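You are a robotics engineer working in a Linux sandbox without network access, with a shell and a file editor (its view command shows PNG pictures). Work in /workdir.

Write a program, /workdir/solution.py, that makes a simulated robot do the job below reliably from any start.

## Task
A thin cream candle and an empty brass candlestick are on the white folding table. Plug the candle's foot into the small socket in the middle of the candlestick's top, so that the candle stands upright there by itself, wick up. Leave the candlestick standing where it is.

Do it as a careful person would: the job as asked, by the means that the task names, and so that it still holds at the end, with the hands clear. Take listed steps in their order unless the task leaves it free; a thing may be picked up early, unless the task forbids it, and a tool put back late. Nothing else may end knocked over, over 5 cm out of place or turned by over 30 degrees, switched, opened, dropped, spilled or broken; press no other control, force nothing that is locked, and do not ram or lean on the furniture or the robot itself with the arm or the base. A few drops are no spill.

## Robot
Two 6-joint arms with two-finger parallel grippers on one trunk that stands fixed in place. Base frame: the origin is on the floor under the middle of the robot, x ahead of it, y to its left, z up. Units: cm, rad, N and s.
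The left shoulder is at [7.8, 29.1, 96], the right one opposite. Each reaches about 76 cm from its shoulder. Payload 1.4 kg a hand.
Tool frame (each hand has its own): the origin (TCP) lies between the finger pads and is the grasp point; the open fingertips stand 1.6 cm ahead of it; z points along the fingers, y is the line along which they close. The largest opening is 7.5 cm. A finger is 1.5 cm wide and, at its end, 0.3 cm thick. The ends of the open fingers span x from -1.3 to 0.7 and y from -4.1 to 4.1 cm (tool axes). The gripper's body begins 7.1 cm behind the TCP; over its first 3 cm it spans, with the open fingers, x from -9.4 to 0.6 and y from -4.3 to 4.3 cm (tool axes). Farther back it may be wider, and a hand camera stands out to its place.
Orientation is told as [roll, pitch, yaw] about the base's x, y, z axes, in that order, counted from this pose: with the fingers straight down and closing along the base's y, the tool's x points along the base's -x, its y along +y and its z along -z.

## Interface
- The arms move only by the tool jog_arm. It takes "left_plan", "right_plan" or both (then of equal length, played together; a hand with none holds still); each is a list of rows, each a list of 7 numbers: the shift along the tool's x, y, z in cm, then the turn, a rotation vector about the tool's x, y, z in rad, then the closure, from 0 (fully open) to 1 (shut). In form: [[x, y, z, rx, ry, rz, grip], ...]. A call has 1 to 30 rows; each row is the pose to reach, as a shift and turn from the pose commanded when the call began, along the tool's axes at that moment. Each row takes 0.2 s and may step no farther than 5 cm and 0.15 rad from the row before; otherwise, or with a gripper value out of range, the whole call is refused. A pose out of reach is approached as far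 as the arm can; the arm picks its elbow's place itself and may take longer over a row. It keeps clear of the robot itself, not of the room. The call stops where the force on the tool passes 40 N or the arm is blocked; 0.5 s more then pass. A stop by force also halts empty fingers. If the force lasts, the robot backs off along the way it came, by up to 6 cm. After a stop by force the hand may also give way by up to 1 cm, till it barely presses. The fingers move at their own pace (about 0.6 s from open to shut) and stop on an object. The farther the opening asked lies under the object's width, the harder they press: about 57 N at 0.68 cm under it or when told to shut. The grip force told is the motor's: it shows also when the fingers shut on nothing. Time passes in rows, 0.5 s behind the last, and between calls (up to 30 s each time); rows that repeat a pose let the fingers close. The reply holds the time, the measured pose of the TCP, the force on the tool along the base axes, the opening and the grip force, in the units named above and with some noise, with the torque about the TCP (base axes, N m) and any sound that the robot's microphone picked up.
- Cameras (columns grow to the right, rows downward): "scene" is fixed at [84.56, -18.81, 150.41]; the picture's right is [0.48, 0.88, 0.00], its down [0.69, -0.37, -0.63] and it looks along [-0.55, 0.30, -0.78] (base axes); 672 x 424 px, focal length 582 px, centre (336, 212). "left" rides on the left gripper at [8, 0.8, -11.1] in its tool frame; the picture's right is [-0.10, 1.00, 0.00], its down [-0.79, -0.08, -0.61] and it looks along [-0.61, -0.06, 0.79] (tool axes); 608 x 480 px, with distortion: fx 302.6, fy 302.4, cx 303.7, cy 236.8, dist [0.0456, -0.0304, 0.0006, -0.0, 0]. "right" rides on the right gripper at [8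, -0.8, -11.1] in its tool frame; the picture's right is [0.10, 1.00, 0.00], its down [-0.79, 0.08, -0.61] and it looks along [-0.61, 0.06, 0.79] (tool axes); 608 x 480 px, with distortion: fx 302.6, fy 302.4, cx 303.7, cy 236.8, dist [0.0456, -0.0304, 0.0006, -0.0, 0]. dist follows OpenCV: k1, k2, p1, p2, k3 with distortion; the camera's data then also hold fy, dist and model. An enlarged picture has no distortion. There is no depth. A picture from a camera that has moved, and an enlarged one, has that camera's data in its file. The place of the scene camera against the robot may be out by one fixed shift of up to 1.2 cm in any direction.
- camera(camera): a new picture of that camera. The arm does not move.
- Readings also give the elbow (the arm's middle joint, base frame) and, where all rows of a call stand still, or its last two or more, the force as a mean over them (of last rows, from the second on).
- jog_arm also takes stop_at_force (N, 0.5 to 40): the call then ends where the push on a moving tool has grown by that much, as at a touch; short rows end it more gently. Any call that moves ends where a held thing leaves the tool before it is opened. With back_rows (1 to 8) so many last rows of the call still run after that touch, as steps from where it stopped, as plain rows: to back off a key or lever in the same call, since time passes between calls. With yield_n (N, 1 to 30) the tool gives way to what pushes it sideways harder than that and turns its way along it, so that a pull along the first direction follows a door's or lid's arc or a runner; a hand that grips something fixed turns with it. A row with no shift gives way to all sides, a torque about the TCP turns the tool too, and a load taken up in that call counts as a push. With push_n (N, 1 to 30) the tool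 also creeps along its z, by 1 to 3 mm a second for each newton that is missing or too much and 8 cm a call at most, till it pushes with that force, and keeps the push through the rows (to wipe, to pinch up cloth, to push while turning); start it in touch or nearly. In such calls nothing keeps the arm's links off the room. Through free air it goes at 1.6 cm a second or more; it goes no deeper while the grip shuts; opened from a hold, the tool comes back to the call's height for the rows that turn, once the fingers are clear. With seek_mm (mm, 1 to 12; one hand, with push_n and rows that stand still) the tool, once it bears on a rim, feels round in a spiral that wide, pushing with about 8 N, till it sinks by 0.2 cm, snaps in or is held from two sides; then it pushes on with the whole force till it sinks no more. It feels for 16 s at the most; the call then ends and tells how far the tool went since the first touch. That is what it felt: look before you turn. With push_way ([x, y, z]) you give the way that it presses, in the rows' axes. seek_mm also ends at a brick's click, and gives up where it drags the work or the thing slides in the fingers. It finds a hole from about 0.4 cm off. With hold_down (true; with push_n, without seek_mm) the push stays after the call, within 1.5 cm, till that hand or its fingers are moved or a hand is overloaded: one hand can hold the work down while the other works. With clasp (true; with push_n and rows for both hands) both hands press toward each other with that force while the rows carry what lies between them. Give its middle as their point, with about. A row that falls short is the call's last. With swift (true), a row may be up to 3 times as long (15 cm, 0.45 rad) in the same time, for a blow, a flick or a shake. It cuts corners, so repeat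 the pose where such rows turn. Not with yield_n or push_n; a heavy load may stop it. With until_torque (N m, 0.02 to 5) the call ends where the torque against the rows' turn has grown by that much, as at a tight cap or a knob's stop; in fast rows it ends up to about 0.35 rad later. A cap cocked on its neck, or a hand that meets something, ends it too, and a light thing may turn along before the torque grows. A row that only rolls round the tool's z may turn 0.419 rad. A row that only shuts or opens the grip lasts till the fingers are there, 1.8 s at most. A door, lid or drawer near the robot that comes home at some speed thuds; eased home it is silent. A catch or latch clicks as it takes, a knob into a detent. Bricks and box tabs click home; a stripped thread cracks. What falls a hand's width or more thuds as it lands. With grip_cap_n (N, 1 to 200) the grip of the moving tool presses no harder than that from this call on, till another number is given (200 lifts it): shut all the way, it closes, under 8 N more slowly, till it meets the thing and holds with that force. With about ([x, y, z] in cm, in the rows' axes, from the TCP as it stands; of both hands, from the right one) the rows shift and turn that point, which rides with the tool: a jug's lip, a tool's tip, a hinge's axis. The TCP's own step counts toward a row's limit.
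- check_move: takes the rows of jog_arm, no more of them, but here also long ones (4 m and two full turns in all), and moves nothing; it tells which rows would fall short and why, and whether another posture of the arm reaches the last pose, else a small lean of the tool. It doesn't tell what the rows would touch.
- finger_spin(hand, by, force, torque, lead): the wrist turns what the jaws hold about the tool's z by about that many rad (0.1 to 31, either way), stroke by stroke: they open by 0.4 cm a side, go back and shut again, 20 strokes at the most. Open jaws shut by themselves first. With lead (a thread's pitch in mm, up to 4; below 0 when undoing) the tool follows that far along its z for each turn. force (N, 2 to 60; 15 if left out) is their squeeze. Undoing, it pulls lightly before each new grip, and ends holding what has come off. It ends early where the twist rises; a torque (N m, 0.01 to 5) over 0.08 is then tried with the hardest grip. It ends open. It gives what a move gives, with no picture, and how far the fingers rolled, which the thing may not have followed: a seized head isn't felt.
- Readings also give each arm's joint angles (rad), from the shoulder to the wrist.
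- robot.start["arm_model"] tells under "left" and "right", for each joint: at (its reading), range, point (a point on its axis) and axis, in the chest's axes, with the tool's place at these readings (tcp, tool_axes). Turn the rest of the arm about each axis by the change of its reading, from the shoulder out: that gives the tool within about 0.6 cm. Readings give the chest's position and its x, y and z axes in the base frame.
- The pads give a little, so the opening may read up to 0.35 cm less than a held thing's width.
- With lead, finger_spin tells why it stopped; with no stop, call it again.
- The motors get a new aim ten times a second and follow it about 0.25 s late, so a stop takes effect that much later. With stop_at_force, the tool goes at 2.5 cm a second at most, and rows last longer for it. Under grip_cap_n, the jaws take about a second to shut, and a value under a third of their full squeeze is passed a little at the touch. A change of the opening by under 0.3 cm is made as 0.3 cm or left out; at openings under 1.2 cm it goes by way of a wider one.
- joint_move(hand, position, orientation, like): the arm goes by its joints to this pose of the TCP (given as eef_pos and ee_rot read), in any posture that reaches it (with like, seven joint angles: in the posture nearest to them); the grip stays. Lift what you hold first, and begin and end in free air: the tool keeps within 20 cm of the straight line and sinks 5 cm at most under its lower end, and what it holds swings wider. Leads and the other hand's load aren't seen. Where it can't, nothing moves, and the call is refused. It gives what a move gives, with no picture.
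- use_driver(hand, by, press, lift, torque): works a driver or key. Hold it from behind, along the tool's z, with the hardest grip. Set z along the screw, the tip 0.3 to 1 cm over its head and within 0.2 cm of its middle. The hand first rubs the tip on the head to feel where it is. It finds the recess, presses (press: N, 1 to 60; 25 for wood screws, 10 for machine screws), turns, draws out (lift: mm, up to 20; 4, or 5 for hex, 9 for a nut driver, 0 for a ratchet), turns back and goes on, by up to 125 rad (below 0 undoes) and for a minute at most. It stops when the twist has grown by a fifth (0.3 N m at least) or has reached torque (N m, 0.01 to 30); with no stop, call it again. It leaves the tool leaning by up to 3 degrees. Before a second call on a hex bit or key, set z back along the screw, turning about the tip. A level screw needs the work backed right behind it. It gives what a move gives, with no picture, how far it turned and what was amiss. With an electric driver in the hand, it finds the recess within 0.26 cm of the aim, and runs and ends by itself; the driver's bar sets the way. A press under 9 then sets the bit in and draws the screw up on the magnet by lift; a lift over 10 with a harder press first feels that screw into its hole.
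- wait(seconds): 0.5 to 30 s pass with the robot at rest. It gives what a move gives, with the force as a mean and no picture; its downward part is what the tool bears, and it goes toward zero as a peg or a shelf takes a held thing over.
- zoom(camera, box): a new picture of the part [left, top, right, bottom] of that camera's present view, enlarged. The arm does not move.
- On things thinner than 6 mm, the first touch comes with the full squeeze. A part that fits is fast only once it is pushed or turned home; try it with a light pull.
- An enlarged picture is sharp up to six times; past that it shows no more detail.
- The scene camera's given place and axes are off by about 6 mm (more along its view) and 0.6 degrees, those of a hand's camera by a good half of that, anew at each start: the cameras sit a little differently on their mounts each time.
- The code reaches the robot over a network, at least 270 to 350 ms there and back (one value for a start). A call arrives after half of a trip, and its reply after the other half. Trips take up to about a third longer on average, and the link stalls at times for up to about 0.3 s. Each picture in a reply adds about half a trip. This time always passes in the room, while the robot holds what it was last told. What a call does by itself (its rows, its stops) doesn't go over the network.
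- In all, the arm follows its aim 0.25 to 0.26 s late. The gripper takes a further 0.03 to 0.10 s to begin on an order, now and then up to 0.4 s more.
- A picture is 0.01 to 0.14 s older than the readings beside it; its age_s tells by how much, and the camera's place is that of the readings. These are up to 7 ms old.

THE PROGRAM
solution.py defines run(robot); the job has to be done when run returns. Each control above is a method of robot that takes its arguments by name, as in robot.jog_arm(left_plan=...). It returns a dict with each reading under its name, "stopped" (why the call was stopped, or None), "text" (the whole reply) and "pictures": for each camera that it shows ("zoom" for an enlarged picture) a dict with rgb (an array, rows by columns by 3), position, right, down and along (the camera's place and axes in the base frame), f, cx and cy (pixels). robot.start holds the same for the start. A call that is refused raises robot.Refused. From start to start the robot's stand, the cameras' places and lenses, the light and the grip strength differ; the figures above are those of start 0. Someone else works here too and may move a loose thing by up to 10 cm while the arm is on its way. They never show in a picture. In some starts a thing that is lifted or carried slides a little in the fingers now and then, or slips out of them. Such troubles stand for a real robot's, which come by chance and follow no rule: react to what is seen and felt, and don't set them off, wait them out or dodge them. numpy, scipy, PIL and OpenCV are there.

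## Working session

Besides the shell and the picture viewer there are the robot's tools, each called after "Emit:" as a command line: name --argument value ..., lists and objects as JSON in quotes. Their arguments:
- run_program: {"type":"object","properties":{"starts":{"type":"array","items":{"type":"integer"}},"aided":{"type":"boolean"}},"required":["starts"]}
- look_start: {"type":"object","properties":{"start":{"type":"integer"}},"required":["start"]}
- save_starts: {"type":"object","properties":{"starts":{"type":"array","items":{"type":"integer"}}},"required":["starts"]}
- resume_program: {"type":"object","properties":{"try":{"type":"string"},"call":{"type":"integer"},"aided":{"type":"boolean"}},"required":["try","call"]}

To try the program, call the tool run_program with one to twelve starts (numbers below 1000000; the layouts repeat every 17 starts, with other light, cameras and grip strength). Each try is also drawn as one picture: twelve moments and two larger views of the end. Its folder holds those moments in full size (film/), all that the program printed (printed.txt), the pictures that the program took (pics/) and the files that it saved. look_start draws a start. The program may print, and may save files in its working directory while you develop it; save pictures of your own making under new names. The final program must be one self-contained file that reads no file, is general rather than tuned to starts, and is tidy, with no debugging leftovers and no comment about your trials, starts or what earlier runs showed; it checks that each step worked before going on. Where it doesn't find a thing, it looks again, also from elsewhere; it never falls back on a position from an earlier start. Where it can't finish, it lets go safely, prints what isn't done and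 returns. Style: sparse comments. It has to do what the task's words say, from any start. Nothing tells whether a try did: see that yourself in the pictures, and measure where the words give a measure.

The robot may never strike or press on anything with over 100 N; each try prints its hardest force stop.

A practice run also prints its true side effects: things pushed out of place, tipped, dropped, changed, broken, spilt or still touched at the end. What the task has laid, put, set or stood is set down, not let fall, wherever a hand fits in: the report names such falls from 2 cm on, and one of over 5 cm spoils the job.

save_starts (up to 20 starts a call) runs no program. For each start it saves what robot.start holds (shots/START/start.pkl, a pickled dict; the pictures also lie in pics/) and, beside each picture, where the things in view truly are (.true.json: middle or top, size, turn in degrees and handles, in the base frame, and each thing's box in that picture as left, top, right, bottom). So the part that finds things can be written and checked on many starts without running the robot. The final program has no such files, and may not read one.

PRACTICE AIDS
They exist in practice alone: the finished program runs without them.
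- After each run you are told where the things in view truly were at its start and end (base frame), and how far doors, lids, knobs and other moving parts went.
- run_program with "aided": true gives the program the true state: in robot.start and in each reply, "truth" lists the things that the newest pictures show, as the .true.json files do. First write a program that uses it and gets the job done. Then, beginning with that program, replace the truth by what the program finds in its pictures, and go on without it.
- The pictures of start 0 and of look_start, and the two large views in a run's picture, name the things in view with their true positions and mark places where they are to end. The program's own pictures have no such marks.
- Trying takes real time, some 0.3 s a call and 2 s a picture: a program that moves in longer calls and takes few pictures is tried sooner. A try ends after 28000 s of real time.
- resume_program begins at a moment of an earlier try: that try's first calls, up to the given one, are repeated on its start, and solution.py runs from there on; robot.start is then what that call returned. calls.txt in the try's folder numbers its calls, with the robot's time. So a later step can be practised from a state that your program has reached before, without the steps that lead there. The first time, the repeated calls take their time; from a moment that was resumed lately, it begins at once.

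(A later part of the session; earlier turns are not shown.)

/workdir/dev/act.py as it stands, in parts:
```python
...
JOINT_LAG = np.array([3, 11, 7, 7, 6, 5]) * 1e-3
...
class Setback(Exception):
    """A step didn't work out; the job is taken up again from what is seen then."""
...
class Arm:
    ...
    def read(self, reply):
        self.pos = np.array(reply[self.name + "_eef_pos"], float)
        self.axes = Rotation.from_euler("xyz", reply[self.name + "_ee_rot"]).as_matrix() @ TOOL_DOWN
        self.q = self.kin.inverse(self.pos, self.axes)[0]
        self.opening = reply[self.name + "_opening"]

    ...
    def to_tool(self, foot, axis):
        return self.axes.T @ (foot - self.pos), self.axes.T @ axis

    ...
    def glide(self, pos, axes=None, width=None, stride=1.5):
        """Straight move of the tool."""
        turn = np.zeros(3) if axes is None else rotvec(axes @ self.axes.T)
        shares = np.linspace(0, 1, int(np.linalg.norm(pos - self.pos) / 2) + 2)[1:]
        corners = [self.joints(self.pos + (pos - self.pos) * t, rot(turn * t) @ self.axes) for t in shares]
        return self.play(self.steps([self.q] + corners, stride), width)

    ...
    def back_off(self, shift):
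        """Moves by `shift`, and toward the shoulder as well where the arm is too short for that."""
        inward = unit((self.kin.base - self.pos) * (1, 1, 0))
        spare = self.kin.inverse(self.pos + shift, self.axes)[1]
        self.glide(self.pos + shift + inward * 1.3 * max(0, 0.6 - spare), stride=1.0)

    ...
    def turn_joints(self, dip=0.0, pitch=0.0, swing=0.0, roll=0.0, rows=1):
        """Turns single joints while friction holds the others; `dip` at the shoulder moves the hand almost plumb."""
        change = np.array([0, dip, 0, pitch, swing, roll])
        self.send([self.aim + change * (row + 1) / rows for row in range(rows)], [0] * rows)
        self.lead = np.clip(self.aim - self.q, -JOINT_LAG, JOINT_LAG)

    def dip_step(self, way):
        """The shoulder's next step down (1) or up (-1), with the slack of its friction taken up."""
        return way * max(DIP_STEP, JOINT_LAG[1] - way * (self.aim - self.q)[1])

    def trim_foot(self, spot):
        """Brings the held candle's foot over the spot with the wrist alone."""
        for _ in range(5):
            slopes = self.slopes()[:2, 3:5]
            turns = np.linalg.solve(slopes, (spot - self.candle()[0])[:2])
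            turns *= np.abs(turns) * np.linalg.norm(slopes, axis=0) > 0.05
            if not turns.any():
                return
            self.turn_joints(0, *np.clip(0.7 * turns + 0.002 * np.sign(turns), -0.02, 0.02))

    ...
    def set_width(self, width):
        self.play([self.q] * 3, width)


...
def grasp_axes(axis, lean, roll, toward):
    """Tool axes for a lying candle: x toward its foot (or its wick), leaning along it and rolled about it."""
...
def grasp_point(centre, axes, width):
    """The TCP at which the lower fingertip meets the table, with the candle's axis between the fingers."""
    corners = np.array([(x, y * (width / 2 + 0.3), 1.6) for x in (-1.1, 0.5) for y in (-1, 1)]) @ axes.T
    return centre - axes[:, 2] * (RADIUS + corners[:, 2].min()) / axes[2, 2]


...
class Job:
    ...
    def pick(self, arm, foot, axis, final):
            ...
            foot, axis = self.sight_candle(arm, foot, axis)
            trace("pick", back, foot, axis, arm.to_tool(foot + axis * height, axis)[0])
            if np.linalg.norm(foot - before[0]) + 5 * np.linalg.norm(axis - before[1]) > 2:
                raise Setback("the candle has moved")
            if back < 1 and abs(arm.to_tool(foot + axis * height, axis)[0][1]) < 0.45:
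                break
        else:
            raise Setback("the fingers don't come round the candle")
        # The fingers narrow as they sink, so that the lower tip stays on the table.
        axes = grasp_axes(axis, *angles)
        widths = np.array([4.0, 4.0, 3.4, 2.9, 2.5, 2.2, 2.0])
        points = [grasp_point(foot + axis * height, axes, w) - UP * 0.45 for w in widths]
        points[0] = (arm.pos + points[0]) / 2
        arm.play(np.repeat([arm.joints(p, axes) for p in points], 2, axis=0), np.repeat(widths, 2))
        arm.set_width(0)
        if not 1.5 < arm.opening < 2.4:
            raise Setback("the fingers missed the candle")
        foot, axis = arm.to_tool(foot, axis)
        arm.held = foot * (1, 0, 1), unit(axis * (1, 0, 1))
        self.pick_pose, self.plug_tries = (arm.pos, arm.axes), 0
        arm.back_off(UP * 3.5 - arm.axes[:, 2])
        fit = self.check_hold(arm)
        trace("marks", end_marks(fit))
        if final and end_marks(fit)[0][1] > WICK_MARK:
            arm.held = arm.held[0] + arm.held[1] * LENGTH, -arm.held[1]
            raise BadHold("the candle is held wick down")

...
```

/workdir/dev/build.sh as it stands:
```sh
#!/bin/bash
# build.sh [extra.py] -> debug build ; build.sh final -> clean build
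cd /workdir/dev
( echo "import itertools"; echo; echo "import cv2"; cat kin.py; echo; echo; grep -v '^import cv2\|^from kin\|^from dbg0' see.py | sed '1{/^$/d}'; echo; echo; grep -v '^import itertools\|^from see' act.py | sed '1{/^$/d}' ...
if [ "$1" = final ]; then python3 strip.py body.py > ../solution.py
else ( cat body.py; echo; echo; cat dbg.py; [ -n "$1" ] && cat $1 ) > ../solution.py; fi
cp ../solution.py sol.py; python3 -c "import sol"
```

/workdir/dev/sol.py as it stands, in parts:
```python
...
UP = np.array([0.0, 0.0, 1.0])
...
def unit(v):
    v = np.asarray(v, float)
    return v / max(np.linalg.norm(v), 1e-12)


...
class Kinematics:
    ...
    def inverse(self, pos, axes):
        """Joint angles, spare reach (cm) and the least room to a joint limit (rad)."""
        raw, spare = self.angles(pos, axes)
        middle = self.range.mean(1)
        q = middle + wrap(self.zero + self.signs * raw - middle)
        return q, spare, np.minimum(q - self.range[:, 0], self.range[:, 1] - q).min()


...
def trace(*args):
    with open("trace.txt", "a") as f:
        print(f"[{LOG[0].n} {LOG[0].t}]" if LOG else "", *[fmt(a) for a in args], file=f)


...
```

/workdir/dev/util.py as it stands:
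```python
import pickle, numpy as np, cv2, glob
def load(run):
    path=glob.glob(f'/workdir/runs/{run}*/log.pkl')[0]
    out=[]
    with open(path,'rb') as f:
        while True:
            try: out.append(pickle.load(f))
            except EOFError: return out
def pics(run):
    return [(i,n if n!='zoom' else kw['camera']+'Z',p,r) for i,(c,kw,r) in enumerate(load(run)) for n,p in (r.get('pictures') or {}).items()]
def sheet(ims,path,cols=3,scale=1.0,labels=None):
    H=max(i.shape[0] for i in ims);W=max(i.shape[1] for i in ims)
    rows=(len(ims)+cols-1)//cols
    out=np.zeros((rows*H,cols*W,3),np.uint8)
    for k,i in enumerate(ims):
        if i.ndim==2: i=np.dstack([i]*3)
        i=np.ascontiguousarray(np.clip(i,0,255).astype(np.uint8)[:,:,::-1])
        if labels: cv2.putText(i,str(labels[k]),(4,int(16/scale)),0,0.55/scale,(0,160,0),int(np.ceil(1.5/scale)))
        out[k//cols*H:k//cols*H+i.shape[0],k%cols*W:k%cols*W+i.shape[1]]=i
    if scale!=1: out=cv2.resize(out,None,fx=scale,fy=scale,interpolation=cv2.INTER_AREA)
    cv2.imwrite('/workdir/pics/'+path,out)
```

```bash
cd /workdir/dev; python3 - <<'E'
s=open('act.py').read()
a=s.index("        # The fingers narrow as they sink"); b=s.index("        arm.set_width(0)\n        if not 1.5 < arm.opening")
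s=s[:a]+'''        # The fingers narrow as they sink, so that the lower tip stays on the table.
        axes, centre = grasp_axes(axis, *angles), foot + axis * height
        for width in (4.0, 3.0, 2.2):
            goal = grasp_point(centre, axes, width) - UP * 0.15
            arm.glide(goal, axes, width, stride=0.5)
            arm.dip_to(goal[2] + 0.1)
            trace("sink", width, arm.pos[2] - goal[2], arm.to_tool(centre, axis)[0], np.rint((arm.aim - arm.q) * 1000))
        trace("depth", (centre[2] - arm.pos[2]) / arm.axes[2, 2])
        if (centre[2] - arm.pos[2]) / arm.axes[2, 2] > 1.42:
            raise Setback("the fingers don't get down round the candle")
'''+s[b:]
s=s.replace("for row in range(rows)], [0] * rows)","for row in range(rows)], [self.width] * rows)")
s=s.replace('''    def trim_foot(self, spot):''','''    def dip_to(self, height):
        """Lowers the tool to this height, or until it rests lightly on something."""
        for _ in range(4):
            if self.pos[2] <= height or (self.aim - self.q)[1] > 3 * JOINT_LAG[1]:
                return
            self.turn_joints(self.dip_step(1))

    def trim_foot(self, spot):''')
s=s.replace('''        inward = unit((self.kin.base - self.pos) * (1, 1, 0))
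        spare = self.kin.inverse(self.pos + shift''','''        self.lead = self.aim - self.q
        inward = unit((self.kin.base - self.pos) * (1, 1, 0))
        spare = self.kin.inverse(self.pos + shift''')
open('act.py','w').write(s)
E
cat > xp.py <<'E'
def plug(self, arm):
    raise SystemExit
Job.plug = plug
E
./build.sh xp.py
```

```text
(no output)
```

Emit:
run_program --starts '[2,3,5,6,7,8,12,14,15,16,19,20]' --aided true

```text
start 2: the program ran to its end; ended at 32 s after 22 calls; force stops 0; side effects: candle is still touched; picture: runs/019_start2/film.png
truly, at the start (base frame, cm): wax candle middle [65.0, -5.8, 77.0], turned 0.0 degrees; brass candlestick middle [72.0, 8.0, 83.3], turned 0.0 degrees
truly, at the end (base frame, cm): wax candle middle [65.0, -5.9, 80.5], turned -1.0 degrees; brass candlestick middle [72.0, 8.0, 83.3], turned 0.0 degrees

start 3: the program ran to its end; ended at 26 s after 18 calls; force stops 0; side effects: candle is still touched; picture: runs/019_start3/film.png
truly, at the start (base frame, cm): wax candle middle [60.0, -0.8, 77.0], turned 0.0 degrees; brass candlestick middle [67.0, 13.0, 83.3], turned 0.0 degrees
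truly, at the end (base frame, cm): wax candle middle [59.7, -1.0, 80.4], turned 0.0 degrees; brass candlestick middle [67.0, 13.0, 83.3], turned 0.0 degrees

start 5: the program ran to its end; ended at 229 s after 188 calls; force stops 0; side effects: folding table is still touched; picture: runs/019_start5/film.png
truly, at the start (base frame, cm): wax candle middle [60.0, -5.8, 77.0], turned 0.0 degrees; brass candlestick middle [67.0, 8.0, 83.3], turned 0.0 degrees
truly, at the end (base frame, cm): wax candle middle [54.4, -6.1, 77.0], turned 177.0 degrees; brass candlestick middle [67.0, 8.0, 83.3], turned 0.0 degrees
an; nothing moved
Trying again: row 7 steps farther than a row can; nothing moved
While clearing up: row 6 steps farther than a row can; nothing moved
While clearing up: row 6 steps farther than a row can; nothing moved
While clearing up: row 6 steps farther than a row can; nothing moved
Trying again: row 7 steps farther than a row can; nothing moved
While clearing up: row 6 steps farther than a row can; nothing moved
While clearing up: row 6 steps farther than a row can; nothing moved
While clearing up: row 6 steps farther than a row can; nothing moved
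Trying again: row 7 steps farther than a row can; nothing moved
While clearing up: row 6 steps farther than a row can; nothing moved
While clearing up: row 6 steps farther than a row can; nothing moved
While clearing up: row 6 steps farther than a row can; nothing moved
Trying again: row 7 steps farther than a row can; nothing moved
While clearing up: row 6 steps farther than a row can; nothing moved
While clearing up: row 6 steps farther than a row can; nothing moved
While clearing up: row 6 steps farther than a row can; nothing moved
Trying again: row 7 steps farther than a row can; nothing moved
While clearing up: row 6 steps farther than a row can; nothing moved
While clearing up: row 6 steps farther than a row can; nothing moved
While clearing up: row 6 steps farther than a row can; nothing moved
Trying again: row 7 steps farther than a row can; nothing moved
While clearing up: row 6 steps farther than a row can; nothing moved
While clearing up: row 6 steps farther than a row can; nothing moved
While clearing up: row 6 steps farther than a row can; nothing moved
Trying again: row 7 steps farther than a row can; nothing moved
While clearing up: row 6 steps farther than a row can; nothing moved
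While clearing up: row 6 steps farther than a row can; nothing moved
While clearing up: row 6 steps farther than a row can; nothing moved
Trying again: row 7 steps farther than a row can; nothing moved
While clearing up: row 6 steps farther than a row can; nothing moved
While clearing up: row 6 steps farther than a row can; nothing moved
While clearing up: row 6 steps farther than a row can; nothing moved
While clearing up: row 6 steps farther than a row can; nothing moved
While clearing up: row 6 steps farther than a row can; nothing moved
While clearing up: row 6 steps farther than a row can; nothing moved
Not done, the candle isn't plugged into the candlestick: row 7 steps farther than a row can; nothing moved

start 6: the program ran to its end; ended at 30 s after 21 calls; force stops 0; side effects: candle is still touched; picture: runs/019_start6/film.png
truly, at the start (base frame, cm): wax candle middle [65.0, -5.8, 77.0], turned 0.0 degrees; brass candlestick middle [72.0, 8.0, 83.3], turned 0.0 degrees
truly, at the end (base frame, cm): wax candle middle [63.9, -6.0, 80.5], turned -1.0 degrees; brass candlestick middle [72.0, 8.0, 83.3], turned 0.0 degrees

start 7: the program ran to its end; ended at 29 s after 20 calls; force stops 0; side effects: candle is still touched; picture: runs/019_start7/film.png
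truly, at the start (base frame, cm): wax candle middle [60.0, -0.8, 77.0], turned 0.0 degrees; brass candlestick middle [67.0, 13.0, 83.3], turned 0.0 degrees
truly, at the end (base frame, cm): wax candle middle [59.4, -1.1, 80.8], turned 0.0 degrees; brass candlestick middle [67.0, 13.0, 83.3], turned 0.0 degrees

start 8: the program ran to its end; ended at 32 s after 24 calls; force stops 0; side effects: candle is still touched; picture: runs/019_start8/film.png
truly, at the start (base frame, cm): wax candle middle [55.0, -5.8, 77.0], turned 0.0 degrees; brass candlestick middle [62.0, 8.0, 83.3], turned 0.0 degrees
truly, at the end (base frame, cm): wax candle middle [55.1, -5.9, 81.0], turned 0.0 degrees; brass candlestick middle [62.0, 8.0, 83.3], turned 0.0 degrees

start 12: the program ran to its end; ended at 29 s after 21 calls; force stops 0; side effects: candle is still touched; picture: runs/019_start12/film.png
truly, at the start (base frame, cm): wax candle middle [65.0, -5.8, 77.0], turned 0.0 degrees; brass candlestick middle [72.0, 8.0, 83.3], turned 0.0 degrees
truly, at the end (base frame, cm): wax candle middle [64.5, -6.1, 80.4], turned 0.0 degrees; brass candlestick middle [72.0, 8.0, 83.3], turned 0.0 degrees

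start 14: the program ran to its end; ended at 109 s after 65 calls; force stops 0; side effects: candle is still touched; picture: runs/019_start14/film.png
truly, at the start (base frame, cm): wax candle middle [65.0, -5.8, 77.0], turned 0.0 degrees; brass candlestick middle [72.0, 8.0, 83.3], turned 0.0 degrees
truly, at the end (base frame, cm): wax candle middle [49.2, 9.3, 81.1], turned 10.0 degrees; brass candlestick middle [72.0, 8.0, 83.3], turned 0.0 degrees

start 15: the program ran to its end; ended at 148 s after 102 calls; force stops 0; side effects: candle is still touched; picture: runs/019_start15/film.png
truly, at the start (base frame, cm): wax candle middle [60.0, -0.8, 77.0], turned 0.0 degrees; brass candlestick middle [67.0, 13.0, 83.3], turned 0.0 degrees
truly, at the end (base frame, cm): wax candle middle [60.6, -0.8, 80.4], turned -177.0 degrees; brass candlestick middle [67.0, 13.0, 83.3], turned 0.0 degrees
Trying again: the fingers don't get down round the candle
Trying again: the fingers don't get down round the candle

start 16: the program ran to its end; ended at 40 s after 28 calls; force stops 0; side effects: candle is still touched; picture: runs/019_start16/film.png
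truly, at the start (base frame, cm): wax candle middle [60.0, -0.8, 77.0], turned 0.0 degrees; brass candlestick middle [67.0, 13.0, 83.3], turned 0.0 degrees
truly, at the end (base frame, cm): wax candle middle [58.8, -1.1, 80.5], turned 0.0 degrees; brass candlestick middle [67.0, 13.0, 83.3], turned 0.0 degrees

start 19: the program ran to its end; ended at 36 s after 23 calls; force stops 0; side effects: candle is still touched; picture: runs/019_start19/film.png
truly, at the start (base frame, cm): wax candle middle [65.0, -5.8, 77.0], turned 0.0 degrees; brass candlestick middle [72.0, 8.0, 83.3], turned 0.0 degrees
truly, at the end (base frame, cm): wax candle middle [64.8, -6.0, 80.6], turned -1.0 degrees; brass candlestick middle [72.0, 8.0, 83.3], turned 0.0 degrees

start 20: the program ran to its end; ended at 26 s after 18 calls; force stops 0; side effects: candle is still touched; picture: runs/019_start20/film.png
truly, at the start (base frame, cm): wax candle middle [60.0, -0.8, 77.0], turned 0.0 degrees; brass candlestick middle [67.0, 13.0, 83.3], turned 0.0 degrees
truly, at the end (base frame, cm): wax candle middle [59.3, -1.0, 80.6], turned 0.0 degrees; brass candlestick middle [67.0, 13.0, 83.3], turned 0.0 degrees
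```

```bash
cd /workdir/runs; for d in 019_*; do echo $d; grep 'hover\|sink\|\] depth\|held\|SETBACK\|cut short\|moved' $d/trace.txt | sed 's/\] hover \([^)]*)\).*/] hover \1/; s/held.*depth/held/; s/  */ /g' | cut -c1-120; done
```

```text
019_start12
[7 8.5] hover 31.05 (4.30 0.00 0.49 1)
[15 20.8] sink 4.00 0.22 [-0.06 -0.12 1.75] [-0. 34. 0. -5. -2. 1.]
[17 23.3] sink 3.00 0.15 [-0.18 0.05 1.49] [-3. 37. 9. -9. 5. -6.]
[18 24.7] sink 2.20 0.24 [ 0.01 -0.11 1.3 ] [ -2. 39. 13. -13. -3. -6.]
[18 24.7] depth 1.36
[21 28.8] held 1.57 1.85
019_start14
[13 18.0] hover 29.40 (4.75 0.21 0.42 1)
[24 35.2] sink 4.00 0.16 [-0.08 -0.36 1.61] [ 1. 34. 5. 0. 8. -0.]
[25 36.6] sink 3.00 0.21 [-0.19 -0.23 1.46] [ 3. 33. -5. 18. 17. 4.]
[27 39.2] sink 2.20 0.08 [-0.07 -0.06 1.23] [ 3. 33. 11. 7. 18. 3.]
[27 39.2] depth 1.27
[30 43.4] held 1.53 1.87
[52 89.1] hover 5.32 (4.30 -0.12 0.00 1)
[60 101.5] sink 4.00 0.15 [-0. 0.15 0.63] [ -0. 37. 6. -16. -5. -4.]
[61 102.9] sink 3.00 0.15 [-0.13 0.25 0.63] [ -3. 37. -0. -34. 9. 1.]
[62 104.4] sink 2.20 0.14 [-0.19 0.36 0.62] [ -3. 38. 9. -54. 10. -9.]
[62 104.4] depth 0.62
[65 108.5] held 0.58 1.87
019_start15
[16 19.3] hover 29.50 (4.30 0.12 0.35 1)
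[26 35.2] sink 4.00 0.31 [0.05 0.43 1.8 ] [ 4. 36. 13. -19. 6. 4.]
[27 36.8] sink 3.00 0.34 [0.16 0.34 1.64] [ -0. 43. 19. -52. 12. 2.]
[28 38.5] sink 2.20 0.40 [-0.16 -0.24 1.33] [ 3. 45. 28. -55. 15. 8.]
[28 38.5] depth 1.44
[28 38.5] SETBACK the fingers don't get down round the candle
[50 66.4] hover 30.51 (4.30 0.12 0.35 1)
[60 84.9] sink 4.00 0.42 [-0. -0.2 1.71] [ 6. 43. 10. -21. 4. 5.]
[61 86.6] sink 3.00 0.41 [-0.03 -0.17 1.52] [ 7. 41. 32. -41. 3. -2.]
[62 88.2] sink 2.20 0.41 [-0.13 -0.12 1.38] [ 7. 49. 35. -45. -1. 10.]
[62 88.2] depth 1.44
[62 88.2] SETBACK the fingers don't get down round the candle
[83 118.4] hover 29.57 (4.30 0.12 0.35 1)
[94 137.3] sink 4.00 0.29 [-0.04 -0.44 1.5 ] [ 2. 24. 27. -19. -0. -1.]
[98 142.0] sink 3.00 0.35 [-0.13 -0.4 1.39] [ 5. 33. 18. 2. -1. -4.]
[99 143.6] sink 2.20 0.33 [-0.08 -0.31 1.26] [ 6. 38. 3. 16. 7. -4.]
[99 143.6] depth 1.38
[102 147.7] held 1.64 1.86
019_start16
[11 15.6] hover 20.47 (4.30 0.12 0.35 1)
[23 32.7] sink 4.00 0.02 [-0.23 -0.09 1.33] [-3. 19. -8. -0. -7. 1.]
[24 34.1] sink 3.00 -0.46 [0.1 0.41 0.86] [-4. -5. -5. 1. -8. -7.]
[25 35.5] sink 2.20 -0.27 [0.22 0.31 0.89] [ -2. 17. -15. 7. -2. -2.]
[25 35.5] depth 0.75
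[28 39.3] held 0.83 1.86
019_start19
[11 15.8] hover 28.79 (4.30 0.12 0.42 1)
[18 28.1] sink 4.00 0.05 [-0.16 -0.05 1.55] [ 2. 19. 2. -7. 5. 1.]
[19 29.5] sink 3.00 0.06 [0.03 0.06 1.41] [-2. 17. 1. -2. -5. -1.]
[20 31.0] sink 2.20 0.05 [-0. -0.12 1.14] [-2. 17. -3. -3. 4. 2.]
[20 31.0] depth 1.20
[23 34.9] held 1.36 1.86
019_start2
[7 8.6] hover 34.11 (4.30 0.12 0.42 1)
[16 23.0] sink 4.00 0.16 [-0.11 0.03 1.71] [ 1. 34. 6. -5. 3. -3.]
[18 25.5] sink 3.00 0.14 [ 0.07 -0.01 1.47] [ -1. 38. 20. -21. 8. 1.]
[19 27.0] sink 2.20 0.15 [-0.12 0.06 1.31] [ 2. 44. 14. -19. 10. 4.]
[19 27.0] depth 1.30
[22 31.1] held 1.59 1.87
019_start20
[7 8.5] hover 23.41 (4.30 0.12 0.28 1)
[13 18.6] sink 4.00 -0.17 [-0.07 -0.3 0.95] [-4. 9. 1. -3. -4. -5.]
[14 20.0] sink 3.00 -0.35 [0.21 0.35 0.85] [ 1. -8. -10. 12. 0. 1.]
[15 21.4] sink 2.20 0.02 [0.14 0.14 1.04] [-2. 6. 3. -6. -1. -3.]
[15 21.4] depth 0.98
[18 25.3] held 1.08 1.82
019_start3
[7 8.1] hover 24.74 (4.30 0.12 0.28 1)
[13 18.7] sink 4.00 0.07 [-0.03 0.11 1.34] [-2. 25. -3. -7. -7. 0.]
[14 20.1] sink 3.00 0.01 [ 0. -0.04 1.08] [ -1. 20. 6. -11. 8. -8.]
[15 21.5] sink 2.20 0.06 [-0.13 -0.12 0.98] [ 2. 21. 8. -10. 6. -7.]
[15 21.5] depth 1.03
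[18 25.3] held 1.10 1.89
019_start5
[7 8.2] hover 13.36 (4.30 0.12 0.28 1)
[16 22.0] sink 4.00 0.43 [-0.34 -0.36 1.55] [ 1. 35. 16. -10. 4. -1.]
[19 25.8] sink 3.00 0.42 [-0.23 -0.2 1.46] [ 3. 37. 5. 5. 21. 5.]
[20 27.4] sink 2.20 0.40 [-0.19 -0.22 1.32] [ 2. 37. 6. -1. 23. 4.]
[20 27.4] depth 1.43
[20 27.4] SETBACK the fingers don't get down round the candle
[21 29.4] right cut short None (row 1 (row 1: the arm can't take that pose from this posture; short by 0.0 cm and 0.052 
[31 47.8] hover 9.85 (4.30 0.12 0.21 1)
[36 56.7] sink 4.00 0.73 [-0.48 -0.81 1.59] [ 4. 35. -144. 111. -2. 12.]
[38 59.5] sink 3.00 0.72 [-0.37 -0.75 1.5 ] [ 6. 35. -135. 126. 6. 8.]
[39 61.3] sink 2.20 0.66 [-0.33 -0.64 1.39] [ 8. 44. -123. 146. 15. -4.]
[39 61.3] depth 1.61
[39 61.3] SETBACK the fingers don't get down round the candle
[40 63.0] right cut short None (row 1 (row 1: the arm can't take that pose from this posture; short by 0.0 cm and 0.087 
[50 81.8] hover 7.04 (4.30 0.12 0.07 1)
[54 85.8] hover 8.84 (4.30 0.24 0.07 1)
[62 99.0] sink 4.00 0.67 [-0.16 -0.2 1.55] [ 7. 93. -291. 177. -5. 0.]
[63 100.7] sink 3.00 0.57 [-0.28 -0.3 1.36] [ 5. 109. -285. 176. -6. -3.]
[64 102.3] sink 2.20 0.55 [-0.23 -0.17 1.34] [ 3. 110. -268. 161. 5. -0.]
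[64 102.3] depth 1.43
[64 102.3] SETBACK the fingers don't get down round the candle
[76 125.0] hover 6.21 (4.30 0.12 0.00 1)
[82 135.3] sink 4.00 0.84 [-0.38 0.03 1.41] [ 1. 117. -266. 135. -4. 9.]
[83 136.9] sink 3.00 0.74 [-0.37 -0.4 1.31] [ 1. 114. -234. 115. 16. 1.]
[84 138.5] sink 2.20 0.79 [-0.43 -0.7 1.33] [ 7. 102. -223. 127. 24. 5.]
[84 138.5] depth 1.44
[84 138.5] SETBACK the fingers don't get down round the candle
[91 144.3] SETBACK row 7 steps farther than a row can; nothing moved
[99 153.8] SETBACK row 7 steps farther than a row can; nothing moved
[106 164.4] SETBACK row 7 steps farther than a row can; nothing moved
[113 173.9] SETBACK row 7 steps farther than a row can; nothing moved
[120 183.5] SETBACK row 7 steps farther than a row can; nothing moved
[128 193.1] SETBACK row 7 steps farther than a row can; nothing moved
[136 203.2] SETBACK row 7 steps farther than a row can; nothing moved
[144 213.5] SETBACK row 7 steps farther than a row can; nothing moved
019_start6
[7 8.4] hover 31.41 (4.30 0.12 0.42 1)
[16 22.8] sink 4.00 -0.06 [-0.05 -0.12 1.44] [ 1. 18. -15. 6. -3. -5.]
[17 24.3] sink 3.00 -0.10 [-0.05 0.06 1.26] [ 1. 17. -5. 18. -1. -1.]
[18 25.7] sink 2.20 -0.06 [0.12 0.13 1.18] [ 1. 15. -8. 8. 5. 4.]
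[18 25.7] depth 1.10
[21 29.7] held 1.17 1.86
019_start7
[7 8.2] hover 20.07 (4.30 0.12 0.28 1)
[15 21.6] sink 4.00 -0.07 [-0.08 -0.22 1.09] [-3. 7. 9. -7. -5. -1.]
[16 23.1] sink 3.00 -0.04 [-0.07 0.03 1.05] [ 2. -11. 12. -2. 6. -5.]
[17 24.5] sink 2.20 -0.14 [0.04 0.11 0.87] [ 1. 8. 5. -2. 5. 5.]
[17 24.5] depth 0.83
[20 28.3] held 0.96 1.88
019_start8
[12 9.9] hover 3.90 (4.30 0.12 0.07 1)
[18 23.6] sink 4.00 -0.16 [-0.1 -0.28 0.54] [ 5. 11. 6. -2. 5. 6.]
[20 26.1] sink 3.00 -0.11 [0.02 0.12 0.6 ] [ 3. 8. -5. 4. 1. 8.]
[21 27.6] sink 2.20 -0.07 [ 0.11 -0.01 0.61] [ -1. -11. 4. -4. -6. 6.]
[21 27.6] depth 0.60
[24 31.4] held 0.57 1.88
```

```bash
cd /workdir/dev; python3 - <<'E'
from util import *
np.set_printoptions(precision=3,suppress=True,linewidth=200)
L=load('019_start5')
print(np.array(L[0][2]['arm_model']['right']['range']).T)
for i in list(range(15,25))+[30,31,32,33,39,40,41,42,85,86,87]:
    c,kw,r=L[i]
    if c!='jog_arm' or 'right_plan' not in kw: continue
    p=np.array(kw['right_plan'])
    print(i,len(p),p[-1],'\n    ',r['right_eef_pos'],r['right_joint angles'],r['right_force'],r['stopped'],[(k,v) for k,v in r.items() if 'reach' in k or 'command' in k])
E
```

```text
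[[-2.583 -1.536  0.     0.035 -1.536  0.035 -2.059]
 [ 3.019  2.059  0.     3.054  1.536  3.107  2.059]]
15 1 [-0.109 -0.223  0.338  0.007 -0.002  0.001  0.467] 
     [60.36, -5.17, 79.0] [0.332, 1.138, 0.0, 0.925, 0.744, 1.471, 1.899] [-12.5, -4.5, 5.1] None []
16 1 [-0.109 -0.223  0.338  0.007 -0.002  0.001  0.467] 
     [60.41, -5.15, 79.02] [0.332, 1.141, 0.0, 0.92, 0.744, 1.471, 1.897] [7.3, 2.0, 5.7] None []
17 4 [-0.043  0.334 -0.645 -0.015 -0.008  0.009  0.6  ] 
     [60.39, -5.21, 78.97] [0.33, 1.14, 0.0, 0.923, 0.744, 1.47, 1.901] [2.2, 0.5, 2.7] None []
18 1 [-0.107 -0.223  0.337  0.007 -0.002  0.001  0.6  ] 
     [60.37, -5.22, 78.89] [0.33, 1.138, 0.0, 0.929, 0.738, 1.47, 1.901] [-2.5, -1.4, 5.7] None []
19 1 [-0.107 -0.223  0.337  0.007 -0.002  0.001  0.6  ] 
     [60.29, -5.25, 78.87] [0.33, 1.131, 0.0, 0.946, 0.724, 1.47, 1.901] [-10.4, -4.4, 4.5] None []
20 4 [-0.072  0.137  0.182 -0.001 -0.015 -0.002  0.707] 
     [60.35, -5.24, 78.74] [0.333, 1.145, 0.0, 0.92, 0.747, 1.48, 1.901] [-6.9, -3.3, 5.1] None []
21 3 [0.    0.    0.    0.    0.    0.    0.467] 
     [60.72, -5.16, 79.26] [0.33, 1.14, 0.0, 0.916, 0.737, 1.473, 1.902] [-0.4, -1.1, 0.4] None [('right hand out of reach, approached as far as the arm can', "row 1 (row 1: the arm can't take that pose from this posture; short by 0.0 cm and 0.052 rad)")]
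22 11 [-0.062 -0.105 -8.395  0.004  0.004 -0.002  0.467] 
     [57.31, -7.25, 83.49] [0.309, 0.911, 0.0, 1.178, 0.731, 1.456, 1.881] [6.6, 2.8, 0.0] None []
23 24 [-14.071 -17.079 -25.438  -0.047  -0.295  -1.737   0.467] 
     [34.92, -26.07, 100.65] [0.134, -0.227, 0.0, 1.958, 0.897, 1.566, -0.014] [3.7, 1.6, 2.6] None []
32 5 [ 1.391  2.598  2.378 -0.1   -0.063 -0.024  0.467] 
     [58.35, -5.62, 81.26] [0.337, 1.061, 0.0, 0.963, 0.848, 1.475, 1.934] [-6.7, -3.3, -0.2] None []
39 5 [-0.577 -1.201  0.929  0.036 -0.022 -0.012  0.707] 
     [59.32, -5.15, 78.67] [0.337, 1.138, 0.0, 0.927, 0.791, 1.466, 1.937] [1.5, -0.2, 4.8] None []
40 3 [0.    0.    0.    0.    0.    0.    0.467] 
     [59.87, -5.05, 79.15] [0.337, 1.133, 0.0, 0.927, 0.771, 1.468, 1.939] [10.8, 3.6, -0.1] None [('right hand out of reach, approached as far as the arm can', "row 1 (row 1: the arm can't take that pose from this posture; short by 0.0 cm and 0.087 rad)")]
41 11 [-0.066 -0.115 -8.395  0.004  0.004 -0.002  0.467] 
     [55.59, -7.32, 83.36] [0.319, 0.871, 0.0, 1.244, 0.747, 1.459, 1.922] [6.6, 3.3, -1.8] None []
42 24 [-13.377 -15.165 -22.717  -0.096  -0.269  -1.595   0.467] 
     [36.0, -24.31, 99.58] [0.154, -0.145, 0.0, 1.923, 0.888, 1.555, 0.178] [3.7, 1.2, 2.2] None []
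85 3 [-0.    -0.    -0.    -0.     0.     0.     0.467] 
     [54.52, -5.41, 78.41] [0.34, 1.098, 0.0, 0.988, 0.949, 1.391, 1.976] [0.2, -0.5, 0.0] None []
86 3 [0.    0.    0.    0.    0.    0.    0.467] 
     [54.51, -5.41, 78.4] [0.34, 1.098, 0.0, 0.988, 0.949, 1.391, 1.976] [0.3, -0.4, 0.4] None []
87 3 [0.    0.    0.    0.    0.    0.    0.467] 
     [54.51, -5.41, 78.4] [0.34, 1.098, 0.0, 0.988, 0.949, 1.391, 1.976] [-0.4, 0.8, 0.9] None []
```

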